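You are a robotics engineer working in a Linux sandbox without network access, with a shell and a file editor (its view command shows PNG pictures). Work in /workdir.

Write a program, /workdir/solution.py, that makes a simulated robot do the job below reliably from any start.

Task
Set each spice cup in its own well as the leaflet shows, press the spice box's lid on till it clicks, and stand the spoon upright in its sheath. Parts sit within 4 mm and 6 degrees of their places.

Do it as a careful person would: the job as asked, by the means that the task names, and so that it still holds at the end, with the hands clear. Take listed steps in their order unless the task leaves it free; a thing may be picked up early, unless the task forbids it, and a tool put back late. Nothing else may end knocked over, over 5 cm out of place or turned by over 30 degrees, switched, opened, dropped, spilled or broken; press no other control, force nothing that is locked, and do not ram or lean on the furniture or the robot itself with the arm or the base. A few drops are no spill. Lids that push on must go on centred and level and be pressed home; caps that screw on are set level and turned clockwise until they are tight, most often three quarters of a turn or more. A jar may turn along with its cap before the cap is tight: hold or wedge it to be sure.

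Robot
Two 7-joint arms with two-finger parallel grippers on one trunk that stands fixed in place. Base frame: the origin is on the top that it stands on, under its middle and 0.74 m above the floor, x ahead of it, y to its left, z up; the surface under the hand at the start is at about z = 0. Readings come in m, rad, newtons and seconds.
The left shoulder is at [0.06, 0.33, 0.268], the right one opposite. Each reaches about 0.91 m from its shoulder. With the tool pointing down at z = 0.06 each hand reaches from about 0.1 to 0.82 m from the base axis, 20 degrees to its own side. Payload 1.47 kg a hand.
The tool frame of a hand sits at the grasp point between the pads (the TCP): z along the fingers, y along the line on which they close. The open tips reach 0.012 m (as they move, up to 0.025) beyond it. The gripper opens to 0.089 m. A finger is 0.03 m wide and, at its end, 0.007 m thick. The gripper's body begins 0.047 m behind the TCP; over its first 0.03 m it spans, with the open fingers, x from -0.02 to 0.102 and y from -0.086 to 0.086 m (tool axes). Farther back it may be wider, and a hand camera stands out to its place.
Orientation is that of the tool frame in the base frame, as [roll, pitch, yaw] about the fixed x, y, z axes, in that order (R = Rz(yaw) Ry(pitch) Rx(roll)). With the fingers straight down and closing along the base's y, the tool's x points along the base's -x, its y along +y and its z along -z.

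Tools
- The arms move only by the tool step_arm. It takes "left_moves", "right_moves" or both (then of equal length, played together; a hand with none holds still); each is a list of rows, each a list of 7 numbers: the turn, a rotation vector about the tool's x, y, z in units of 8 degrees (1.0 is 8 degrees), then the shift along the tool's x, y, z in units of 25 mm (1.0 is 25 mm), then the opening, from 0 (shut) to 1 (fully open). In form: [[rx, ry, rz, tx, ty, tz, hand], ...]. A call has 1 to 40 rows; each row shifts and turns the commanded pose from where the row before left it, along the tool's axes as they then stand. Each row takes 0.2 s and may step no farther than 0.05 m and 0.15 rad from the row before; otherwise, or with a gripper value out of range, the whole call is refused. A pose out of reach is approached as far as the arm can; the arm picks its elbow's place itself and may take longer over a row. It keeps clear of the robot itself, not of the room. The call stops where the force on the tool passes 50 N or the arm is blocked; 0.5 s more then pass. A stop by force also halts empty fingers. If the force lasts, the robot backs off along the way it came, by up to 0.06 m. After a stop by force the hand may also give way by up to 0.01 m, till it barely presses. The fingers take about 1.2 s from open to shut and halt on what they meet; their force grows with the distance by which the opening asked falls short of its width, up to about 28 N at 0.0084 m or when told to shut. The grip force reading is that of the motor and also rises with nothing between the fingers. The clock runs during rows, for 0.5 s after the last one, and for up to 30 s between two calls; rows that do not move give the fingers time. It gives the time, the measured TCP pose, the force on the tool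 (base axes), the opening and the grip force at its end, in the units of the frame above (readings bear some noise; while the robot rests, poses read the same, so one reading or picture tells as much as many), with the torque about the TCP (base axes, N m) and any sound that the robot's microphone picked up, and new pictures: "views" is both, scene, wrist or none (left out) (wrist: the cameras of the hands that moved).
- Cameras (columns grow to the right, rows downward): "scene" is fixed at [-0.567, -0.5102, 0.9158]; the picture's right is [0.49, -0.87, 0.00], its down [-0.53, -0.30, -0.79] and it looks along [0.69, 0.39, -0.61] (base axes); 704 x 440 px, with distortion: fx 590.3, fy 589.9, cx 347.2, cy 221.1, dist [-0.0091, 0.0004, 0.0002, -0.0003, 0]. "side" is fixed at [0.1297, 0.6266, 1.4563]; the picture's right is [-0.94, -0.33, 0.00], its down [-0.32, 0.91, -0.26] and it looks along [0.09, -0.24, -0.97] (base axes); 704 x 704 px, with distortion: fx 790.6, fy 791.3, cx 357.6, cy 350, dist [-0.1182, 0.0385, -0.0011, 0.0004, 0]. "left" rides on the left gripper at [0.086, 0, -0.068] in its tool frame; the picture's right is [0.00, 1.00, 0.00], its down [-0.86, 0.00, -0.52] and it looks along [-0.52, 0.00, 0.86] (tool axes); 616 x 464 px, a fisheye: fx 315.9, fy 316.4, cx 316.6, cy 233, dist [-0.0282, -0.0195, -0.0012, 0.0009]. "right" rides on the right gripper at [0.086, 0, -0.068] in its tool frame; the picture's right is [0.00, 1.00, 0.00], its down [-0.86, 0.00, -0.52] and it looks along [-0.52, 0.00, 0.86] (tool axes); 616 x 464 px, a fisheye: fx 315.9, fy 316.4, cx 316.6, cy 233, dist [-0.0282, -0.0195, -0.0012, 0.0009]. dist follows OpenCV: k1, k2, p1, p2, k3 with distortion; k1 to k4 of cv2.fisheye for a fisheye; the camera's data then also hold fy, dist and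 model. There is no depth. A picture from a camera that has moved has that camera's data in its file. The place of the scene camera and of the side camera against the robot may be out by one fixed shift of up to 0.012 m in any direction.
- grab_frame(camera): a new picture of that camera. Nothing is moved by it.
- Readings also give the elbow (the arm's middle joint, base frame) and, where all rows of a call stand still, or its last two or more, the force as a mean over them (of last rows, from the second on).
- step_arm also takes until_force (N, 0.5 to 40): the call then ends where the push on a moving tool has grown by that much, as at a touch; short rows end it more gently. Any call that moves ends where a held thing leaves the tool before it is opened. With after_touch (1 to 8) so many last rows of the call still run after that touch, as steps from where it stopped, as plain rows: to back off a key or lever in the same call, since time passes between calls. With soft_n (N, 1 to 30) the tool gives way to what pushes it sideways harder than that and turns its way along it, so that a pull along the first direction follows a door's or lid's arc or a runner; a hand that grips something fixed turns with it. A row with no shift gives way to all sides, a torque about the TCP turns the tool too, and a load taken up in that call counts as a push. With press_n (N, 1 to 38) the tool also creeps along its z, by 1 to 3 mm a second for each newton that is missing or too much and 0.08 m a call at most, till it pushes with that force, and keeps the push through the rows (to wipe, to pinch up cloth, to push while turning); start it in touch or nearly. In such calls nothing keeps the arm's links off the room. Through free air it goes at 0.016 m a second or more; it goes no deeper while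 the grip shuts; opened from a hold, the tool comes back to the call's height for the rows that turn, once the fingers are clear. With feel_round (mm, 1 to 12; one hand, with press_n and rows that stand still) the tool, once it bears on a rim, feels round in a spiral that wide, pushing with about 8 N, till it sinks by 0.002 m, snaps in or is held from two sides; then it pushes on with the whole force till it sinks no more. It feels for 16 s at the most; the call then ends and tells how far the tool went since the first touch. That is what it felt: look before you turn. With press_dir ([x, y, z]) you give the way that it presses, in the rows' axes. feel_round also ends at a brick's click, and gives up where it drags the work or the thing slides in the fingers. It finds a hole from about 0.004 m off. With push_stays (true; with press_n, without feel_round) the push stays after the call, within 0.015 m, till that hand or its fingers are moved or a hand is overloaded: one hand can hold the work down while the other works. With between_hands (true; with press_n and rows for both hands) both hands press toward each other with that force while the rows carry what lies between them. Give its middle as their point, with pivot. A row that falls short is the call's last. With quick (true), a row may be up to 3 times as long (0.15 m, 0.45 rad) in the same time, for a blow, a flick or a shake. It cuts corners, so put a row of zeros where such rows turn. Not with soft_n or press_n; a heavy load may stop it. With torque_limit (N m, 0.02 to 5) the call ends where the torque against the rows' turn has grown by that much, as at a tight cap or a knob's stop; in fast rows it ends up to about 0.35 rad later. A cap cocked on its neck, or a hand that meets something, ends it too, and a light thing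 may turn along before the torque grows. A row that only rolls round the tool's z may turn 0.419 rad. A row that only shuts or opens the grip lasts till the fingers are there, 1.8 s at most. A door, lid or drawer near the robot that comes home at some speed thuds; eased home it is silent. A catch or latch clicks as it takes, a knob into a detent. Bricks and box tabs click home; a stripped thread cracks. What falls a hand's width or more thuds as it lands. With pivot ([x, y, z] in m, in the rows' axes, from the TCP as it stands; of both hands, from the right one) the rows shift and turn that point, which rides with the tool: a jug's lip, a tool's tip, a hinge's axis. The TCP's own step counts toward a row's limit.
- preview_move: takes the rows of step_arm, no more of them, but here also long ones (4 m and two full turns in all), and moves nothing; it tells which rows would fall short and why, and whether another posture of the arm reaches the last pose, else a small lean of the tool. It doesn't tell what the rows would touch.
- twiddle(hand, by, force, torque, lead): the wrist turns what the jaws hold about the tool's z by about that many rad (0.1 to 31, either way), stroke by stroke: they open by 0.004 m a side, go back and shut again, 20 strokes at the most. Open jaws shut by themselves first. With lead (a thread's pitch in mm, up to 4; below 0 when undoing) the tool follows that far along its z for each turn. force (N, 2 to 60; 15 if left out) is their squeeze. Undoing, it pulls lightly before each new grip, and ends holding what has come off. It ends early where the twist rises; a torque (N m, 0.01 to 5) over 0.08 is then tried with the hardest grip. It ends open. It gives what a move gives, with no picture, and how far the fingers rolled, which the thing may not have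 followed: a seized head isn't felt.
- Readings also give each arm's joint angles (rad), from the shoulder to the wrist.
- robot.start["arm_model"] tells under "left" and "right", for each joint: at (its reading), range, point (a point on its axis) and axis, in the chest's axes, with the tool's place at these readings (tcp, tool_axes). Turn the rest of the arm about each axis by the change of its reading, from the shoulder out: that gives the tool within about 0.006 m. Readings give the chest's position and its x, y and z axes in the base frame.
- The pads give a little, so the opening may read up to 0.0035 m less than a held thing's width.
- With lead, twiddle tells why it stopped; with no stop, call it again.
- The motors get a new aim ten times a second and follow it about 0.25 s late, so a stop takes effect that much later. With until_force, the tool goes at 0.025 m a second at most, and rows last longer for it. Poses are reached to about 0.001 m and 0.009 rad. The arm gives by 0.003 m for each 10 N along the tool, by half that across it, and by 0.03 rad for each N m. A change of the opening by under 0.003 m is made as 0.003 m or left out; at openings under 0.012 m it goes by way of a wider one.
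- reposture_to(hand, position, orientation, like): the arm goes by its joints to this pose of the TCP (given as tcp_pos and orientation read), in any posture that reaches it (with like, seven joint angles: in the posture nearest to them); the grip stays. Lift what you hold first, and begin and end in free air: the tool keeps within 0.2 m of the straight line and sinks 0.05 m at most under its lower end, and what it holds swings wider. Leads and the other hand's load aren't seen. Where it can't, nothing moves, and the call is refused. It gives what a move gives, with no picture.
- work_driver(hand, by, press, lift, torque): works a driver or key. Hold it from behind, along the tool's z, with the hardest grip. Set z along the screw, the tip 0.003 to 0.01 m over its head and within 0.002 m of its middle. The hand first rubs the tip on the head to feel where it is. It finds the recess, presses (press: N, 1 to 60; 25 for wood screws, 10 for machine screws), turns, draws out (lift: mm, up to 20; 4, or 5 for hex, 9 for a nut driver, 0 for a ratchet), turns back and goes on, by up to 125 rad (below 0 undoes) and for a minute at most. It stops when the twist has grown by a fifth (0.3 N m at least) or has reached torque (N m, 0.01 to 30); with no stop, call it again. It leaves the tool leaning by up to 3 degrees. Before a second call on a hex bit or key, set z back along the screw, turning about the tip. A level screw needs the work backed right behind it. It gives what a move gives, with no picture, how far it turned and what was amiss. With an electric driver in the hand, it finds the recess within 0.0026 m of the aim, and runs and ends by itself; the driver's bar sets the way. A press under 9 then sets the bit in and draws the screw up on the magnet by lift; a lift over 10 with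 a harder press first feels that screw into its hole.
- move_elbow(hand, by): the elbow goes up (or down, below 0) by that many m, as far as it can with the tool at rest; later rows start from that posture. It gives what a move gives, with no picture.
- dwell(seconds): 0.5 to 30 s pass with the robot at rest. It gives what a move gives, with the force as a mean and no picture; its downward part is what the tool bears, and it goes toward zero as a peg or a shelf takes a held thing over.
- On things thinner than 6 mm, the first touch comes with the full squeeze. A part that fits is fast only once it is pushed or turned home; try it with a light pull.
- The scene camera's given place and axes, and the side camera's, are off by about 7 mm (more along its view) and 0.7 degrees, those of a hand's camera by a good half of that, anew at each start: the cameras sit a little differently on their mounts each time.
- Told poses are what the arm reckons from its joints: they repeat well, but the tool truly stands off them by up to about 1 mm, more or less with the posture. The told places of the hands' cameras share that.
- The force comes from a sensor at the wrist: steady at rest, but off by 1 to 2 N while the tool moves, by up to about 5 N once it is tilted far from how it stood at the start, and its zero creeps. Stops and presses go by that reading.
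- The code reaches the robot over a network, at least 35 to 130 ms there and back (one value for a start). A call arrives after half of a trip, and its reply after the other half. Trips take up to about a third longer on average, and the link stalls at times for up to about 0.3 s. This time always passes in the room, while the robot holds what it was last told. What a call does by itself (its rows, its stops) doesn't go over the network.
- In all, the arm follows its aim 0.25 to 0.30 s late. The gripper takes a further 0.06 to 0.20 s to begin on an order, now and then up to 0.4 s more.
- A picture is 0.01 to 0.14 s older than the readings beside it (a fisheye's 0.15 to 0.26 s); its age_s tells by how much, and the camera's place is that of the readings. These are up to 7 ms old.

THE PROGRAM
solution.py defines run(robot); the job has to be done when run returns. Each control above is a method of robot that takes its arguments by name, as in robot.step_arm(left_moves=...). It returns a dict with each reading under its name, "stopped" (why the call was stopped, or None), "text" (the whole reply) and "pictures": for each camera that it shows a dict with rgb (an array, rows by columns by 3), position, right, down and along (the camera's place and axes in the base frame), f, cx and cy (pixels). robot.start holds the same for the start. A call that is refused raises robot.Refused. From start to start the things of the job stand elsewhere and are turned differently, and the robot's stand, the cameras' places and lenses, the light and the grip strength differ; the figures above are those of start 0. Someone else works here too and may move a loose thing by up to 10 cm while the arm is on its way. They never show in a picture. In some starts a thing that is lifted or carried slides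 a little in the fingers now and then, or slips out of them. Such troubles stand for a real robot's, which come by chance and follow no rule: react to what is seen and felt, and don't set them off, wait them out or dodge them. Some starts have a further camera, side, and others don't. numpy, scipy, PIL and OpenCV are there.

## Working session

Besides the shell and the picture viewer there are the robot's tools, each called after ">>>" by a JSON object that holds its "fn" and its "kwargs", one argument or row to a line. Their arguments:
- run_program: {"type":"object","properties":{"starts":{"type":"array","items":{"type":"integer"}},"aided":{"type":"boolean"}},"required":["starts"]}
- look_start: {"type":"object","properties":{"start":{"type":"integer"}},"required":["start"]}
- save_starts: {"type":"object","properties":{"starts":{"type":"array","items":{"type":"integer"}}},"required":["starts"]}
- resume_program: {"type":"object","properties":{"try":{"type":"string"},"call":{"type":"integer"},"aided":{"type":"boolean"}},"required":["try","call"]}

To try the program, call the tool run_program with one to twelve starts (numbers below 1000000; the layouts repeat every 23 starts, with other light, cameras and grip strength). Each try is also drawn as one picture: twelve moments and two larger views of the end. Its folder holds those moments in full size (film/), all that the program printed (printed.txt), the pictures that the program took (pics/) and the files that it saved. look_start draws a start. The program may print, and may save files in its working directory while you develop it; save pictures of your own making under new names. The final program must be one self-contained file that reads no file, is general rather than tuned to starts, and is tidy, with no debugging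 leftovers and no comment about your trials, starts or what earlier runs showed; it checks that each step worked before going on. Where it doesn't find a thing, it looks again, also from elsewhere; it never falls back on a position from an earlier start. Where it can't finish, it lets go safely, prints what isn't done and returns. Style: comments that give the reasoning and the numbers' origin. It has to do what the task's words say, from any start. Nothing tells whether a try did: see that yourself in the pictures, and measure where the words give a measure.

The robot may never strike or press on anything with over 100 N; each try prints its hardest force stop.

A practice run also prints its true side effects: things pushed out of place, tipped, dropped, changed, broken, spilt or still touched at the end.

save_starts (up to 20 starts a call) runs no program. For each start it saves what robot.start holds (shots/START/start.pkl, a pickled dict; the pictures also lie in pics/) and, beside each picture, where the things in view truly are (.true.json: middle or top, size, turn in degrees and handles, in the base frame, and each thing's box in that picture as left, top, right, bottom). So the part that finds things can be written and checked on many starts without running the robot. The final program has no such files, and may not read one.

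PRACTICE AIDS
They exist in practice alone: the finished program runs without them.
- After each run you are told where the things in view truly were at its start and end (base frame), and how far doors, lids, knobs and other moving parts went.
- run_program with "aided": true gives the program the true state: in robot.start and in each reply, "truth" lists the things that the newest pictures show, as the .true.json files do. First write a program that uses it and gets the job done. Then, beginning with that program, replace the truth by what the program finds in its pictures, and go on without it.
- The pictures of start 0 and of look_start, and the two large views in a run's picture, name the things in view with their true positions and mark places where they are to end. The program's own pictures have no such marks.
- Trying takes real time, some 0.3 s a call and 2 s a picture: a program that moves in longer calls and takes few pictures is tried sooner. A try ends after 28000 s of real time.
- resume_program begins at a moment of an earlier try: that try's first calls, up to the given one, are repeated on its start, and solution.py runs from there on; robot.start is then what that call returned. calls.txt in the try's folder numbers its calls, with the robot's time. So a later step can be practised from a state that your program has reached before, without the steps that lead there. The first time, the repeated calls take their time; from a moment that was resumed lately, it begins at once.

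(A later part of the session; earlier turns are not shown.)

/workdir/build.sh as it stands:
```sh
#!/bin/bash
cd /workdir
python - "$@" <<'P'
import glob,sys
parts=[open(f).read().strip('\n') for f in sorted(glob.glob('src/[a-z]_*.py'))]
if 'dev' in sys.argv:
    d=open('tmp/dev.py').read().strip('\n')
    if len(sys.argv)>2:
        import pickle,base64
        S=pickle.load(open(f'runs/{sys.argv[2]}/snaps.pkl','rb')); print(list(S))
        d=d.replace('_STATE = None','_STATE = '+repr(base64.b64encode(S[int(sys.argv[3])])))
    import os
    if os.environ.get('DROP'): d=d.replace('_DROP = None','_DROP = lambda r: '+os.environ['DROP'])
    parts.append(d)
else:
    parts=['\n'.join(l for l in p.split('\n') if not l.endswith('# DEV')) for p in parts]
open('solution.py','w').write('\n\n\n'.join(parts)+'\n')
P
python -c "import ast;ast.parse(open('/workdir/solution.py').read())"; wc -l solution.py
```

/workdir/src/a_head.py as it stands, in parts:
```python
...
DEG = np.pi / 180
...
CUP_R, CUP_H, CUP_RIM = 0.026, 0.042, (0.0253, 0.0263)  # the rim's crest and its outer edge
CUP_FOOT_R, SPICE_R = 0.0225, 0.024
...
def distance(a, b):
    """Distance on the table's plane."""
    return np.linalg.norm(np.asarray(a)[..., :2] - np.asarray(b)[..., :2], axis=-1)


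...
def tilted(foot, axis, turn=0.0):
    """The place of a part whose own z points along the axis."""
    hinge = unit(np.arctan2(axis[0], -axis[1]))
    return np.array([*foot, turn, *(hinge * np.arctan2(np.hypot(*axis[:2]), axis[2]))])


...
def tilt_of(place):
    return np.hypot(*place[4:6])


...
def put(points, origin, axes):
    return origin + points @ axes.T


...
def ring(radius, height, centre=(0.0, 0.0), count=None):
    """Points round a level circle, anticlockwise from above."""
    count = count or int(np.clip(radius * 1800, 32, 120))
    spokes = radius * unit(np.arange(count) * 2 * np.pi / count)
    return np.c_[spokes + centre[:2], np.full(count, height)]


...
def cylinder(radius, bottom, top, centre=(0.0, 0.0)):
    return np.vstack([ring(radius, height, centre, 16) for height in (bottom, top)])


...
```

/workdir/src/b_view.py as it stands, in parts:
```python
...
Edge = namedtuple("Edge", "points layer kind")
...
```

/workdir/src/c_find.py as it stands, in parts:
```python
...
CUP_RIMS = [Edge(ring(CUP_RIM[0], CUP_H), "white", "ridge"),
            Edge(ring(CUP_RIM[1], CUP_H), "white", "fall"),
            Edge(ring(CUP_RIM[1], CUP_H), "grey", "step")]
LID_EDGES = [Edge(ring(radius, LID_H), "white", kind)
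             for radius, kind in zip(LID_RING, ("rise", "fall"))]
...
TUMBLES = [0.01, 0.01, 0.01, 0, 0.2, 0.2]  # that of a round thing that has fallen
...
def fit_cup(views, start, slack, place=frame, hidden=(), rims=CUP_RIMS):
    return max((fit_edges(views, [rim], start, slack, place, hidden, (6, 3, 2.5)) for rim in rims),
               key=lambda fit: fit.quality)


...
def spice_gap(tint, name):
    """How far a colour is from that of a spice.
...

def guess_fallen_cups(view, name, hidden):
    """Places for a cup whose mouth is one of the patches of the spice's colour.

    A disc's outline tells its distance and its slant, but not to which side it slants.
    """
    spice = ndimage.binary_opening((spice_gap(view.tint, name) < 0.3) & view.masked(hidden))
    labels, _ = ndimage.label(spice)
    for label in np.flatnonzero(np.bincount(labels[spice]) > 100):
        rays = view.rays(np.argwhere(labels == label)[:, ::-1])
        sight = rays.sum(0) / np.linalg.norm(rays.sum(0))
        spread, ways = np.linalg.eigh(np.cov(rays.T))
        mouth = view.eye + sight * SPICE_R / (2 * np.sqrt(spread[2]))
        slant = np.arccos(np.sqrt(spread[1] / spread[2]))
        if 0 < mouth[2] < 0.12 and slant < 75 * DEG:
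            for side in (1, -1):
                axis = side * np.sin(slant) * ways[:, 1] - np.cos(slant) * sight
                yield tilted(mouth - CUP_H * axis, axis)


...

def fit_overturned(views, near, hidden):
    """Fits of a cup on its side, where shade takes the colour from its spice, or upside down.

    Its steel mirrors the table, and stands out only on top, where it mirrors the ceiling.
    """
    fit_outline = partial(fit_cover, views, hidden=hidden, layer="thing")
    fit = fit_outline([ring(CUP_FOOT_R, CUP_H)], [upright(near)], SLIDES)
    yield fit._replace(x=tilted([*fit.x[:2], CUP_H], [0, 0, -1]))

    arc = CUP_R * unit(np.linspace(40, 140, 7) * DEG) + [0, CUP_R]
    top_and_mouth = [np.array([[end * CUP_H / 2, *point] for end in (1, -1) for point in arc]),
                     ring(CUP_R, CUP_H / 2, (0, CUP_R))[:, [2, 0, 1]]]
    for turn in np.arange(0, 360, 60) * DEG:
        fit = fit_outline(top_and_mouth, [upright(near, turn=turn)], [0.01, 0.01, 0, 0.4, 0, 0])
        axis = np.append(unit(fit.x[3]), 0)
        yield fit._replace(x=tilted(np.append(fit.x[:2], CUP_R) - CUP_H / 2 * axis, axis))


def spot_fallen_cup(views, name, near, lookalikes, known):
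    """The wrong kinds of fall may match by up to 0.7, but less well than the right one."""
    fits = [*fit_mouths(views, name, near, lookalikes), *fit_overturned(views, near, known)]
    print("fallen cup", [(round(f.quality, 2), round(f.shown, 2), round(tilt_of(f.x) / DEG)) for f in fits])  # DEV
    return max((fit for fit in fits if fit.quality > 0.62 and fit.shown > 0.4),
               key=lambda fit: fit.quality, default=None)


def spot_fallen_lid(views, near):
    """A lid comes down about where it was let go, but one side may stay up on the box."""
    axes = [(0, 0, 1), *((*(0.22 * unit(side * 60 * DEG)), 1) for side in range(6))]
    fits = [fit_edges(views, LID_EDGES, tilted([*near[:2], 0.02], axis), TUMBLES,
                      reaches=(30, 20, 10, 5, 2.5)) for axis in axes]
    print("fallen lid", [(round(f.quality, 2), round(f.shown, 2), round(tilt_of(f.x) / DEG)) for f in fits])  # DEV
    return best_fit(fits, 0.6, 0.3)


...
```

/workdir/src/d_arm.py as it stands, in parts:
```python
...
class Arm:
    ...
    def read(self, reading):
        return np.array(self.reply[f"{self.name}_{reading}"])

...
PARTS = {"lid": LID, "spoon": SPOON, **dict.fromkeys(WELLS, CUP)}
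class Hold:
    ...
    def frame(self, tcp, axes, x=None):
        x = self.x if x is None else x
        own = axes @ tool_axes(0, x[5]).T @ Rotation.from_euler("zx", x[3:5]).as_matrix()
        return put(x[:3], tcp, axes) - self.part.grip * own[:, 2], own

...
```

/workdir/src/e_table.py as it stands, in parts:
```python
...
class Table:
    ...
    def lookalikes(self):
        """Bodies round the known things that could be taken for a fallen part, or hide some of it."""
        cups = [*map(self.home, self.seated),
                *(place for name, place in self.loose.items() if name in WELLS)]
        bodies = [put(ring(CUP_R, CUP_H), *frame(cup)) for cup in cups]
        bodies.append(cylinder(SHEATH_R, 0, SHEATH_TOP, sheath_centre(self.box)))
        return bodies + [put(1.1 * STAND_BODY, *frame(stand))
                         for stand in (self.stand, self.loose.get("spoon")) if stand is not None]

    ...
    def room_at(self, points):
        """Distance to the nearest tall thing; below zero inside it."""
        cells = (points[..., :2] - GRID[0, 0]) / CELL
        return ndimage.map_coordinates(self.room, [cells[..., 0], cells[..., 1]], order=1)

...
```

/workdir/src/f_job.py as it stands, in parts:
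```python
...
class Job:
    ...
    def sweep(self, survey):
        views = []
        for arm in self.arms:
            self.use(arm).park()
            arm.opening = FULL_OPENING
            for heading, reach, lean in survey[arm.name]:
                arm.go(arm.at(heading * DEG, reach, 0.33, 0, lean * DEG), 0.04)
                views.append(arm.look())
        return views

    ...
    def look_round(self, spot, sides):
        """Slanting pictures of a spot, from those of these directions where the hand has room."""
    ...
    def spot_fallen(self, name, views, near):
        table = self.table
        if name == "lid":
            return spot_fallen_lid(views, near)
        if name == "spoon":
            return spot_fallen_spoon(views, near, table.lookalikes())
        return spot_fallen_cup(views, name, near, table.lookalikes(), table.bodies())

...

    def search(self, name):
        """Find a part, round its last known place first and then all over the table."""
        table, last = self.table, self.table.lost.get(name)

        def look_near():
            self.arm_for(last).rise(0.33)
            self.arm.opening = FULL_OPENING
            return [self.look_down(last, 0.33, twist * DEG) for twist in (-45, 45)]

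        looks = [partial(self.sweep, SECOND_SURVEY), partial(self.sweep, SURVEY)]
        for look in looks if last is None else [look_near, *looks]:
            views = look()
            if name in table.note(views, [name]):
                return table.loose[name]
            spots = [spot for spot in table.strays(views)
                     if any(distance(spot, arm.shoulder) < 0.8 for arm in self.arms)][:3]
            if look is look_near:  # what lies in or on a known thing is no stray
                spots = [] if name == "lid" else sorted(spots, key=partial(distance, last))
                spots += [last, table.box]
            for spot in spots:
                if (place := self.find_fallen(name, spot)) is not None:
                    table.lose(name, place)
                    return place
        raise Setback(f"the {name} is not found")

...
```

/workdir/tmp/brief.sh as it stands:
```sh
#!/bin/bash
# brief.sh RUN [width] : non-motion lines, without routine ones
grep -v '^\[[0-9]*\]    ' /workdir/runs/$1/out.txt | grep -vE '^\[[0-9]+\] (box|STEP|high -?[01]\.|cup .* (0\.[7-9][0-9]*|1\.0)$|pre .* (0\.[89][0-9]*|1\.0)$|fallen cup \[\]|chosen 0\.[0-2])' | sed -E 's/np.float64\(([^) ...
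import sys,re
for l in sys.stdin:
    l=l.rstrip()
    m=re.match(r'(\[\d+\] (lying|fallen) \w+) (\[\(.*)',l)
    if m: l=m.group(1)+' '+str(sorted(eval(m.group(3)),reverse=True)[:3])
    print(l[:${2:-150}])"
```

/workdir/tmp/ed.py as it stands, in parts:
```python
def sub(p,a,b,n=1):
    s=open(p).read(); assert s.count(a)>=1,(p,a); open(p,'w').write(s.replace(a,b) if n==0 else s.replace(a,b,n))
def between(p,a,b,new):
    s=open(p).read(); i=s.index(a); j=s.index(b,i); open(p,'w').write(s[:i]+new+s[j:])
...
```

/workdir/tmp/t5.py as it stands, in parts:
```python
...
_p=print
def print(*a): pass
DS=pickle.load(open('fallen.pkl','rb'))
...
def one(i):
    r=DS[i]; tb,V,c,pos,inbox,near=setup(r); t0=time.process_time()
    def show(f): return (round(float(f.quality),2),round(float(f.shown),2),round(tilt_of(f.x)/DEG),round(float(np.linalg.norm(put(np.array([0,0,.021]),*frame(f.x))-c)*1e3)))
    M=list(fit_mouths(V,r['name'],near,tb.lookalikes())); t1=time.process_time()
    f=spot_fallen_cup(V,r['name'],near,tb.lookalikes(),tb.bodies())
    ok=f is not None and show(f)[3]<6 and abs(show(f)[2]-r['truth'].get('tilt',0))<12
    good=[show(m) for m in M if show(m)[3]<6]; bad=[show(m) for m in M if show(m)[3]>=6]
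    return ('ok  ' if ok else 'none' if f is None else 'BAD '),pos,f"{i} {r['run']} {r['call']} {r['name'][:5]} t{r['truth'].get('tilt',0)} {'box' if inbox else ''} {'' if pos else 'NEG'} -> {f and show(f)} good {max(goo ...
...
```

```bash
cd /workdir; PYTHONPATH=tmp python - <<'E'
from ed import *
between(C,'def guess_fallen_cups(','def fit_overturned(','''def ovals(layer, levels):
    """The outlines of the patches that are oval where the layer is cut at one of the levels."""
    for level in levels:
        for outline in cv2.findContours(np.uint8(layer > level), cv2.RETR_LIST,
                                        cv2.CHAIN_APPROX_SIMPLE)[0]:
            sums = cv2.moments(outline)
            if (area := sums["m00"]) > 300:
                spread = np.array([[sums["mu20"], sums["mu11"]], [sums["mu11"], sums["mu02"]]]) / area
                # No shape of the same spread is as big as the ellipse; a square has 0.955 of it.
                if area > 0.965 * 4 * np.pi * np.sqrt(np.linalg.det(spread)):
                    yield (np.array([sums["m10"], sums["m01"]]) / area
                           + ring(2, 0)[:, :2] @ np.linalg.cholesky(spread).T)


def guess_mouths(view, name):
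    """Places for a cup whose spice is an oval of its own colour or, in shade, a dark one.

    A disc's outline tells its distance and its slant, but not to which side it slants.
    """
    light = np.log(cv2.GaussianBlur(view.layers["white"], (0, 0), 1) + 4)
    for outline in (*ovals(spice_gap(view.tint, name), (0.2, 0.3, 0.45, 0.6)),
                    *ovals(light, np.arange(2, 5.5, 0.15))):
        rays = view.rays(outline)
        sight = rays.sum(0) / np.linalg.norm(rays.sum(0))
        spread, ways = np.linalg.eigh(np.cov(rays.T, bias=True))
        mouth = view.eye + sight * SPICE_R / np.sqrt(2 * spread[2])
        slant = np.arccos(np.sqrt(spread[1] / spread[2]))
        for side in (1, -1):
            axis = side * np.sin(slant) * ways[:, 1] - np.cos(slant) * sight
            yield tilted(mouth - CUP_H * axis, axis)


def fit_mouths(views, name, near, hidden):
    """Fits of a cup at any tilt, by its rim. Each comes with the number of views that face it."""
    tried = []
    for place in (each for view in views for each in guess_mouths(view, name)):
        foot, axes = frame(place)
        mouth, lowest = foot + CUP_H * axes[:, 2], put(CUP_BODY, foot, axes)[:, 2].min()
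        if (distance(place, near) > 0.12 or not -0.015 < lowest < 0.055
                or any(np.linalg.norm(np.r_[foot, mouth] - other) < 0.006 for other in tried)):
            continue
        tried.append(np.r_[foot, mouth])
        facing = [view for view in views if (view.eye - mouth) @ axes[:, 2]
                  > np.cos(75 * DEG) * np.linalg.norm(view.eye - mouth)]
        if facing:
            yield fit_cup(facing, place, TUMBLES, hidden=hidden, rims=FALLEN_RIMS), len(facing)


''')
sub(C,'''LID_EDGES = [''','''# In shade the rim is dull, and the edge of the darker spice within it shows best.
FALLEN_RIMS = [*CUP_RIMS[:2], Edge(ring(SPICE_R, CUP_H), "white", "rise")]
CUP_BODY = np.vstack([ring(CUP_FOOT_R, 0), cylinder(CUP_R, 0.004, CUP_H)])
LID_EDGES = [''')
between(C,'def spot_fallen_cup(','def spot_fallen_lid(','''def spot_fallen_cup(views, name, near, lookalikes, known):
    """The wrong kinds of fall may match by up to 0.7, but less well than the right one."""
    def evidence(found):
        """One view is matched just as well by the wrong slant, and any view by half by chance."""
        fit, count = found
        return (fit.quality - 0.5) * fit.shown * count

    mouths = sorted(fit_mouths(views, name, near, lookalikes), key=evidence)
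    fits = [*(fit for fit, _ in mouths[-1:]), *fit_overturned(views, near, known)]
    print("fallen cup", [(round(f.quality, 2), round(f.shown, 2), round(tilt_of(f.x) / DEG)) for f in fits])  # DEV
    return max((fit for fit in fits if fit.quality > 0.62 and fit.shown > 0.4),
               key=lambda fit: fit.quality, default=None)


''')
E
cat tmp/ed.py | head -20; cd tmp; sed -i 's/^def print(\*a): pass/import lib; lib.print=lambda *a: None/' t5.py
python - <<'E'
s=open('t5.py').read()
s=s.replace("good=[show(m) for m in M if show(m)[3]<6]; bad=[show(m) for m in M if show(m)[3]>=6]","ev=lambda m,n:(round(float((m.quality-.5)*m.shown*n),2),n,*show(m)); good=[ev(*m) for m in M if show(m[0])[3]<6]; bad=[ev(*m) for m in M if show(m[0])[3]>=6]").replace("Pool(4)","Pool(2)")
open('t5.py','w').write(s)
E
OMP_NUM_THREADS=1 python t5.py all 2>&1 | cut -c1-175 | tail -62
```

```text
def sub(p,a,b,n=1):
    s=open(p).read(); assert s.count(a)>=1,(p,a); open(p,'w').write(s.replace(a,b) if n==0 else s.replace(a,b,n))
def between(p,a,b,new):
    s=open(p).read(); i=s.index(a); j=s.index(b,i); open(p,'w').write(s[:i]+new+s[j:])
H,V,C,D,T,J=['/workdir/src/'+n+'.py' for n in 'a_head b_view c_find d_arm e_table f_job'.split()]
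BAD  0 019_start18 296 coria t0 box NEG -> (1.0, 0.96, 60, 226) good None bad (0.48, 1, 1.0, 0.96, 60, 226) n1 0.1s
none 1 020_start1 70 salt t0  NEG -> None good None bad (-0.14, 4, 0.46, 0.8, 23, 51) n3 0.6s
ok   2 020_start2 70 salt t88   -> (0.74, 0.61, 90, 2) good None bad (0.17, 1, 0.67, 1.0, 112, 52) n2 0.4s
ok   3 020_start2 79 salt t88   -> (0.74, 0.81, 90, 3) good (-0.46, 3, 0.35, 1.0, 46, 5) bad (-0.1, 1, 0.4, 1.0, 102, 41) n21 3.0s
BAD  4 020_start2 271 carda t180  NEG -> (0.93, 0.45, 3, 461) good None bad (0.77, 4, 0.93, 0.45, 3, 461) n13 1.8s
ok   5 020_start2 288 carda t180   -> (0.96, 1.0, 180, 1) good (-0.21, 4, 0.45, 1.0, 14, 5) bad (0.04, 2, 0.52, 1.0, 83, 40) n16 2.1s
BAD  6 020_start3 69 salt t180   -> (1.0, 1.0, 83, 51) good (-0.16, 4, 0.46, 1.0, 12, 4) bad (0.5, 1, 1.0, 1.0, 83, 51) n24 3.2s
BAD  7 020_start3 79 salt t180  NEG -> (1.0, 1.0, 106, 64) good (-0.24, 4, 0.44, 0.96, 10, 4) bad (0.5, 1, 1.0, 1.0, 106, 64) n18 2.5s
ok   8 020_start3 87 salt t180   -> (0.91, 1.0, 180, 1) good (0.13, 4, 0.53, 1.0, 11, 4) bad (0.09, 2, 0.54, 1.0, 82, 47) n27 3.9s
ok   9 020_start3 125 salt t88   -> (0.75, 1.0, 90, 1) good None bad None n0 0.1s
ok   10 020_start3 133 salt t88   -> (0.73, 1.0, 90, 1) good (-0.83, 4, 0.29, 1.0, 14, 3) bad (0.21, 1, 0.71, 1.0, 121, 38) n20 2.7s
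BAD  11 020_start3 228 turme t0  NEG -> (1.0, 0.48, 1, 165) good None bad (0.97, 4, 1.0, 0.48, 1, 165) n18 2.2s
ok   12 020_start3 274 turme t88   -> (1.0, 1.0, 88, 2) good (0.5, 1, 1.0, 1.0, 88, 2) bad (0.14, 1, 0.64, 1.0, 118, 42) n24 2.9s
ok   13 020_start3 283 turme t88   -> (0.98, 1.0, 88, 2) good (0.95, 2, 0.98, 1.0, 88, 2) bad (-0.17, 1, 0.3, 0.86, 106, 77) n20 2.3s
BAD  14 020_start3 376 carda t180   -> (0.95, 0.41, 2, 114) good None bad (0.73, 4, 0.95, 0.41, 2, 114) n20 2.5s
none 15 020_start3 385 carda t180  NEG -> None good None bad None n0 0.2s
BAD  16 020_start3 427 carda t180   -> (1.0, 0.42, 2, 114) good (-0.19, 4, 0.45, 1.0, 11, 5) bad (0.84, 4, 1.0, 0.42, 2, 114) n28 3.5s
BAD  17 020_start5 69 salt t0  NEG -> (1.0, 1.0, 83, 42) good None bad (0.5, 1, 1.0, 1.0, 83, 42) n30 3.3s
none 18 020_start5 79 salt t0   -> None good None bad (0.23, 2, 0.62, 1.0, 65, 74) n22 2.7s
BAD  19 020_start5 121 salt t0   -> (1.0, 1.0, 81, 50) good None bad (0.5, 1, 1.0, 1.0, 86, 109) n29 3.0s
ok   20 021_start1 229 carda t88   -> (1.0, 1.0, 87, 2) good (0.5, 1, 1.0, 1.0, 87, 2) bad (0.1, 1, 0.6, 1.0, 68, 30) n17 2.0s
ok   21 021_start1 237 carda t88   -> (1.0, 1.0, 88, 1) good (1.0, 2, 1.0, 1.0, 88, 1) bad (-0.12, 1, 0.38, 1.0, 76, 27) n14 1.9s
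ok   22 021_start3 69 salt t88   -> (0.79, 1.0, 90, 1) good (-0.91, 4, 0.27, 1.0, 25, 3) bad (0.27, 1, 0.77, 1.0, 119, 38) n21 2.8s
ok   23 021_start3 77 salt t88   -> (0.74, 1.0, 90, 0) good (-0.51, 4, 0.37, 1.0, 6, 4) bad (0.16, 1, 0.66, 1.0, 109, 62) n23 3.1s
none 24 021_start3 249 carda t88  NEG -> None good None bad (-0.48, 2, 0.23, 0.9, 89, 133) n2 0.3s
BAD  25 021_start5 69 salt t0  NEG -> (1.0, 1.0, 83, 166) good None bad (0.5, 1, 1.0, 1.0, 83, 166) n37 4.0s
ok   26 021_start5 110 salt t88   -> (0.78, 1.0, 90, 0) good (-0.62, 4, 0.35, 1.0, 1, 5) bad (0.1, 1, 0.6, 1.0, 82, 31) n25 2.9s
ok   27 021_start5 118 salt t88   -> (0.77, 1.0, 90, 1) good (-0.79, 4, 0.3, 1.0, 15, 4) bad (0.22, 1, 0.72, 1.0, 116, 53) n27 3.3s
ok   28 024_start3 325 carda t88  NEG -> (0.87, 0.91, 87, 2) good (0.67, 2, 0.87, 0.91, 87, 2) bad None n2 0.3s
ok   29 025_start3 325 carda t88  NEG -> (0.97, 0.89, 88, 2) good (0.84, 2, 0.97, 0.89, 88, 2) bad None n2 0.3s
ok   30 025_start3 369 carda t88   -> (0.92, 1.0, 89, 1) good (0.84, 2, 0.92, 1.0, 89, 1) bad (-0.09, 2, 0.45, 1.0, 91, 17) n10 1.6s
ok   31 025_start3 378 carda t88   -> (0.98, 1.0, 88, 1) good (0.96, 2, 0.98, 1.0, 88, 1) bad (0.2, 1, 0.7, 1.0, 98, 31) n19 2.5s
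ok   32 028_start13 123 turme t53 box  -> (0.8, 1.0, 53, 2) good (0.6, 2, 0.8, 1.0, 53, 2) bad (0.39, 4, 0.73, 0.42, 4, 64) n32 4.0s
BAD  33 028_start13 132 turme t53 box  -> (0.87, 0.52, 2, 63) good (0.64, 2, 0.87, 0.87, 54, 2) bad (0.77, 4, 0.87, 0.52, 2, 63) n52 6.4s
ok   34 028_start13 141 turme t53 box NEG -> (0.89, 0.84, 53, 3) good (0.98, 3, 0.89, 0.84, 53, 3) bad (0.85, 4, 0.9, 0.53, 3, 62) n44 6.0s
BAD  35 028_start14 141 turme t90 box  -> (0.88, 0.53, 2, 65) good (0.22, 1, 0.72, 1.0, 90, 2) bad (0.8, 4, 0.88, 0.53, 2, 65) n25 2.8s
BAD  36 028_start14 155 turme t90 box  -> (0.85, 0.59, 2, 64) good None bad (0.82, 4, 0.85, 0.59, 2, 64) n38 4.0s
BAD  37 028_start15 242 cumin t0  NEG -> (1.0, 1.0, 78, 188) good None bad (0.5, 1, 1.0, 1.0, 80, 231) n21 2.5s
ok   38 028_start15 282 cumin t88   -> (1.0, 1.0, 87, 1) good (0.5, 1, 1.0, 1.0, 87, 1) bad (0.32, 1, 0.82, 1.0, 93, 29) n23 2.9s
ok   39 028_start15 291 cumin t88   -> (0.97, 1.0, 88, 0) good (0.93, 2, 0.97, 1.0, 88, 0) bad (0.37, 1, 0.87, 1.0, 116, 55) n24 2.5s
ok   40 028_start16 136 turme t0 box  -> (0.97, 0.99, 0, 0) good (1.86, 4, 0.97, 0.99, 0, 0) bad (0.79, 4, 1.0, 0.39, 1, 64) n52 5.8s
ok   41 028_start16 144 turme t0 box  -> (0.95, 0.97, 0, 0) good (1.76, 4, 0.95, 0.97, 0, 0) bad (0.98, 4, 0.97, 0.52, 1, 64) n52 5.1s
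ok   42 028_start16 182 turme t54   -> (0.99, 1.0, 54, 1) good (1.46, 3, 0.99, 1.0, 54, 1) bad (0.8, 4, 1.0, 0.4, 1, 103) n40 4.5s
ok   43 028_start16 190 turme t54   -> (0.99, 1.0, 54, 1) good (1.48, 3, 0.99, 1.0, 54, 1) bad (0.87, 4, 1.0, 0.44, 1, 102) n33 3.4s
ok   44 028_start16 315 cumin t0 box  -> (1.0, 0.56, 0, 0) good (1.12, 4, 1.0, 0.56, 0, 0) bad (0.67, 4, 0.86, 0.46, 1, 67) n51 6.4s
BAD  45 028_start16 329 cumin t0 box  -> (0.99, 0.53, 1, 111) good (1.01, 4, 0.98, 0.53, 0, 1) bad (1.04, 4, 0.99, 0.53, 1, 111) n68 8.2s
ok   46 028_start17 72 salt t88   -> (0.75, 1.0, 90, 1) good None bad (0.03, 1, 0.53, 1.0, 85, 29) n16 1.9s
ok   47 028_start17 81 salt t88   -> (0.78, 1.0, 90, 0) good (-0.81, 4, 0.3, 1.0, 13, 4) bad (-0.01, 1, 0.49, 1.0, 79, 24) n21 3.0s
ok   48 028_start17 175 turme t0 box  -> (0.99, 0.77, 0, 1) good (1.5, 4, 0.99, 0.77, 0, 1) bad (0.5, 1, 1.0, 1.0, 104, 30) n22 2.5s
ok   49 028_start17 184 turme t0 box  -> (0.99, 0.74, 0, 0) good (1.46, 4, 0.99, 0.74, 0, 0) bad (0.5, 1, 1.0, 1.0, 100, 29) n21 2.4s
BAD  50 028_start17 226 turme t88   -> (1.0, 1.0, 89, 6) good (0.5, 1, 1.0, 1.0, 88, 5) bad (0.5, 1, 1.0, 1.0, 89, 6) n19 2.0s
ok   51 028_start17 244 turme t88   -> (0.9, 1.0, 88, 1) good (0.79, 2, 0.9, 1.0, 88, 1) bad (0.29, 1, 0.79, 1.0, 108, 57) n25 2.6s
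ok   52 028_start17 372 carda t53   -> (1.0, 1.0, 54, 1) good (1.0, 2, 1.0, 1.0, 54, 2) bad (0.21, 2, 0.61, 1.0, 59, 26) n12 1.3s
ok   53 028_start17 382 carda t53   -> (0.99, 1.0, 54, 1) good (0.98, 2, 0.99, 1.0, 54, 1) bad (-0.14, 3, 0.45, 1.0, 45, 22) n10 1.4s
BAD  54 028_start17 392 carda t53  NEG -> (0.98, 0.47, 1, 455) good None bad (0.9, 4, 0.98, 0.47, 1, 455) n67 6.8s
BAD  55 028_start6 135 turme t70 box  -> (0.96, 0.48, 2, 65) good (0.84, 2, 0.92, 1.0, 71, 2) bad (0.87, 4, 0.96, 0.48, 2, 65) n52 5.2s
BAD  56 028_start6 144 turme t70 box  -> (0.96, 0.6, 2, 65) good (0.74, 2, 0.91, 0.91, 71, 2) bad (1.12, 4, 0.96, 0.6, 2, 65) n42 4.6s
BAD  57 028_start6 178 turme t70 box NEG -> (1.0, 0.47, 2, 257) good None bad (0.95, 4, 1.0, 0.47, 2, 257) n16 1.7s
31 of 43 neg 15
```

```bash
cd /workdir; PYTHONPATH=tmp python - <<'E'
from ed import *
between(C,'def spot_fallen_cup(','def spot_fallen_lid(','''def spot_fallen_cup(views, name, near, lookalikes, known):
    """The fit with the most in its favour.

    One view is matched just as well by the wrong slant, and about half of any by chance.
    """
    found = [*fit_mouths(views, name, near, lookalikes),
             *((fit, len(views)) for fit in fit_overturned(views, near, known))]
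    rated = [((fit.quality - 0.5) * fit.shown * count, fit) for fit, count in found
             if fit.quality > 0.62 and fit.shown > 0.4]
    print("fallen cup", [(round(e, 2), round(f.quality, 2), round(f.shown, 2), round(tilt_of(f.x) / DEG)) for e, f in rated])  # DEV
    return max(rated, key=lambda each: each[0], default=(0, None))[1]


''')
sub(T,"bodies = [put(ring(CUP_R, CUP_H), *frame(cup)) for cup in cups]","bodies = [put(ring(CUP_R + 0.003, CUP_H), *frame(cup)) for cup in cups]")
between(J,'''        views = []
        for _ in range(2):  # the second round''','    def search(','''        views, ends = [], None
        for _ in range(3):  # each round is centred on what the last has found, till two agree
            # The spoon is carved out of its views, and the more of them the better.
            views = self.look_round(spot, sides) + (views if name == "spoon" else [])
            fit = self.spot_fallen(name, views, spot) if len(views) > 1 else None
            # The leaflet's printed cups look like real ones, but are not over bare table.
            if not fit or self.table.room_at(fit.x[None])[0] < 0:
                break
            foot, axes = frame(fit.x)
            before, ends = ends, np.array([foot, foot + PARTS[name].height * axes[:, 2]])
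            print("MOVED fallen", name, ends.mean(0).round(4), round(tilt_of(fit.x) / DEG), round(fit.quality, 2))  # DEV
            if before is not None and np.linalg.norm(ends - before, axis=1).max() < 0.012:
                return fit.x
            spot = ends.mean(0)
            sides = np.arctan2(axes[1, 2], axes[0, 2]) / DEG + np.array([-120, -30, 30, 120])
        return None

''')
E
cd tmp; OMP_NUM_THREADS=1 python t5.py 2>&1 | cut -c1-175 | tail -62; cd ..; bash tmp/brief.sh 028_start16 150 | sed -n '/DROP cumin/,$p' | grep -v detour | head
```

```text
BAD  0 019_start18 296 coria t0 box NEG -> (1.0, 0.96, 60, 226) good None bad (0.48, 1, 1.0, 0.96, 60, 226) n1 0.1s
BAD  7 020_start3 79 salt t180  NEG -> (0.66, 0.97, 90, 5) good (-0.24, 4, 0.44, 0.96, 10, 4) bad (0.5, 1, 1.0, 1.0, 106, 64) n18 2.5s
BAD  11 020_start3 228 turme t0  NEG -> (0.91, 0.94, 180, 130) good None bad (0.13, 2, 0.56, 1.0, 76, 103) n18 1.9s
BAD  17 020_start5 69 salt t0  NEG -> (0.91, 1.0, 180, 69) good None bad (0.5, 1, 1.0, 1.0, 83, 42) n30 3.2s
none 18 020_start5 79 salt t0   -> None good None bad (0.23, 2, 0.62, 1.0, 65, 74) n22 2.6s
BAD  19 020_start5 121 salt t0   -> (1.0, 1.0, 86, 109) good None bad (0.5, 1, 1.0, 1.0, 86, 109) n29 3.2s
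BAD  25 021_start5 69 salt t0  NEG -> (0.84, 1.0, 180, 118) good None bad (0.5, 1, 1.0, 1.0, 83, 166) n37 3.8s
BAD  36 028_start14 155 turme t90 box  -> (0.82, 0.72, 121, 39) good None bad (0.23, 1, 0.82, 0.72, 121, 39) n38 3.7s
BAD  37 028_start15 242 cumin t0  NEG -> (0.91, 1.0, 180, 183) good None bad (0.5, 1, 1.0, 1.0, 80, 231) n21 2.4s
40 of 43 neg 15
[292] MOVED DROP cumin 0.86 2 -1 0 0
[295] Setback: the cumin slipped out of the fingers.
[302] strays []
[315] fallen cup [(0.59, 0.23, 89), (0.54, 0.65, 74), (0.52, 0.76, 94)]
[329] fallen cup [(1.0, 0.57, 105), (0.68, 0.4, 79), (0.52, 0.47, 4)]
[329] MOVED fallen cumin [0.3378 0.1155 0.0789] 105 1.0
[337] fallen cup [(0.98, 0.59, 0), (0.66, 0.03, 90), (0.66, 0.03, 90)]
[337] MOVED fallen cumin [0.3717 0.1169 0.0668] 0 0.98
[378] chosen 0.4 30 10 0.0 0.07
[427] pre lid [-0.1 -0.2] 0.79
```

```bash
cd /workdir
./build.sh dev; cat tmp/judge.py | head -40
```

```text
1829 solution.py
import sys,re
from data import *
np.set_printoptions(precision=1,suppress=True,linewidth=200)
W={"salt":None,"chilli":1,"turmeric":0,"mustard seed":3,"cardamom":2,"cumin":5,"coriander":4}
u=lambda a:np.array([np.cos(a),np.sin(a)])
for pat in sys.argv[1:]:
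  for f in sorted(glob.glob(f'/workdir/runs/{pat}*/log.pkl')):
    L=pickle.load(open(f,'rb')); T=truth(L)
    if not T: continue
    b=boxtrue(T); d=lambda t,p:np.linalg.norm(np.array(t['centre'][:2])-p)*1e3
    cups=[(d(T[n+' cup'],b[:2]+(0 if w is None else .064*u(b[3]+w*np.pi/3))),T[n+' cup']['tilt'],T[n+' cup']['foot_top_z'][0]) for n,w in W.items()]
    l=T['spice box lid']; s=T['spice spoon']
    print(f.split('/')[-2],'cups',np.max(cups,0)*[1,1,1e3],'lid',round(d(l,b[:2]),1),l['tilt'],l['foot_top_z'][0],'spoon',round(d(s,b[:2]+.121*u(b[3])),1),s['tilt'],s['foot_top_z'][0],round((s['yaw']-np.degrees(b[3])+180)%360-180))
```

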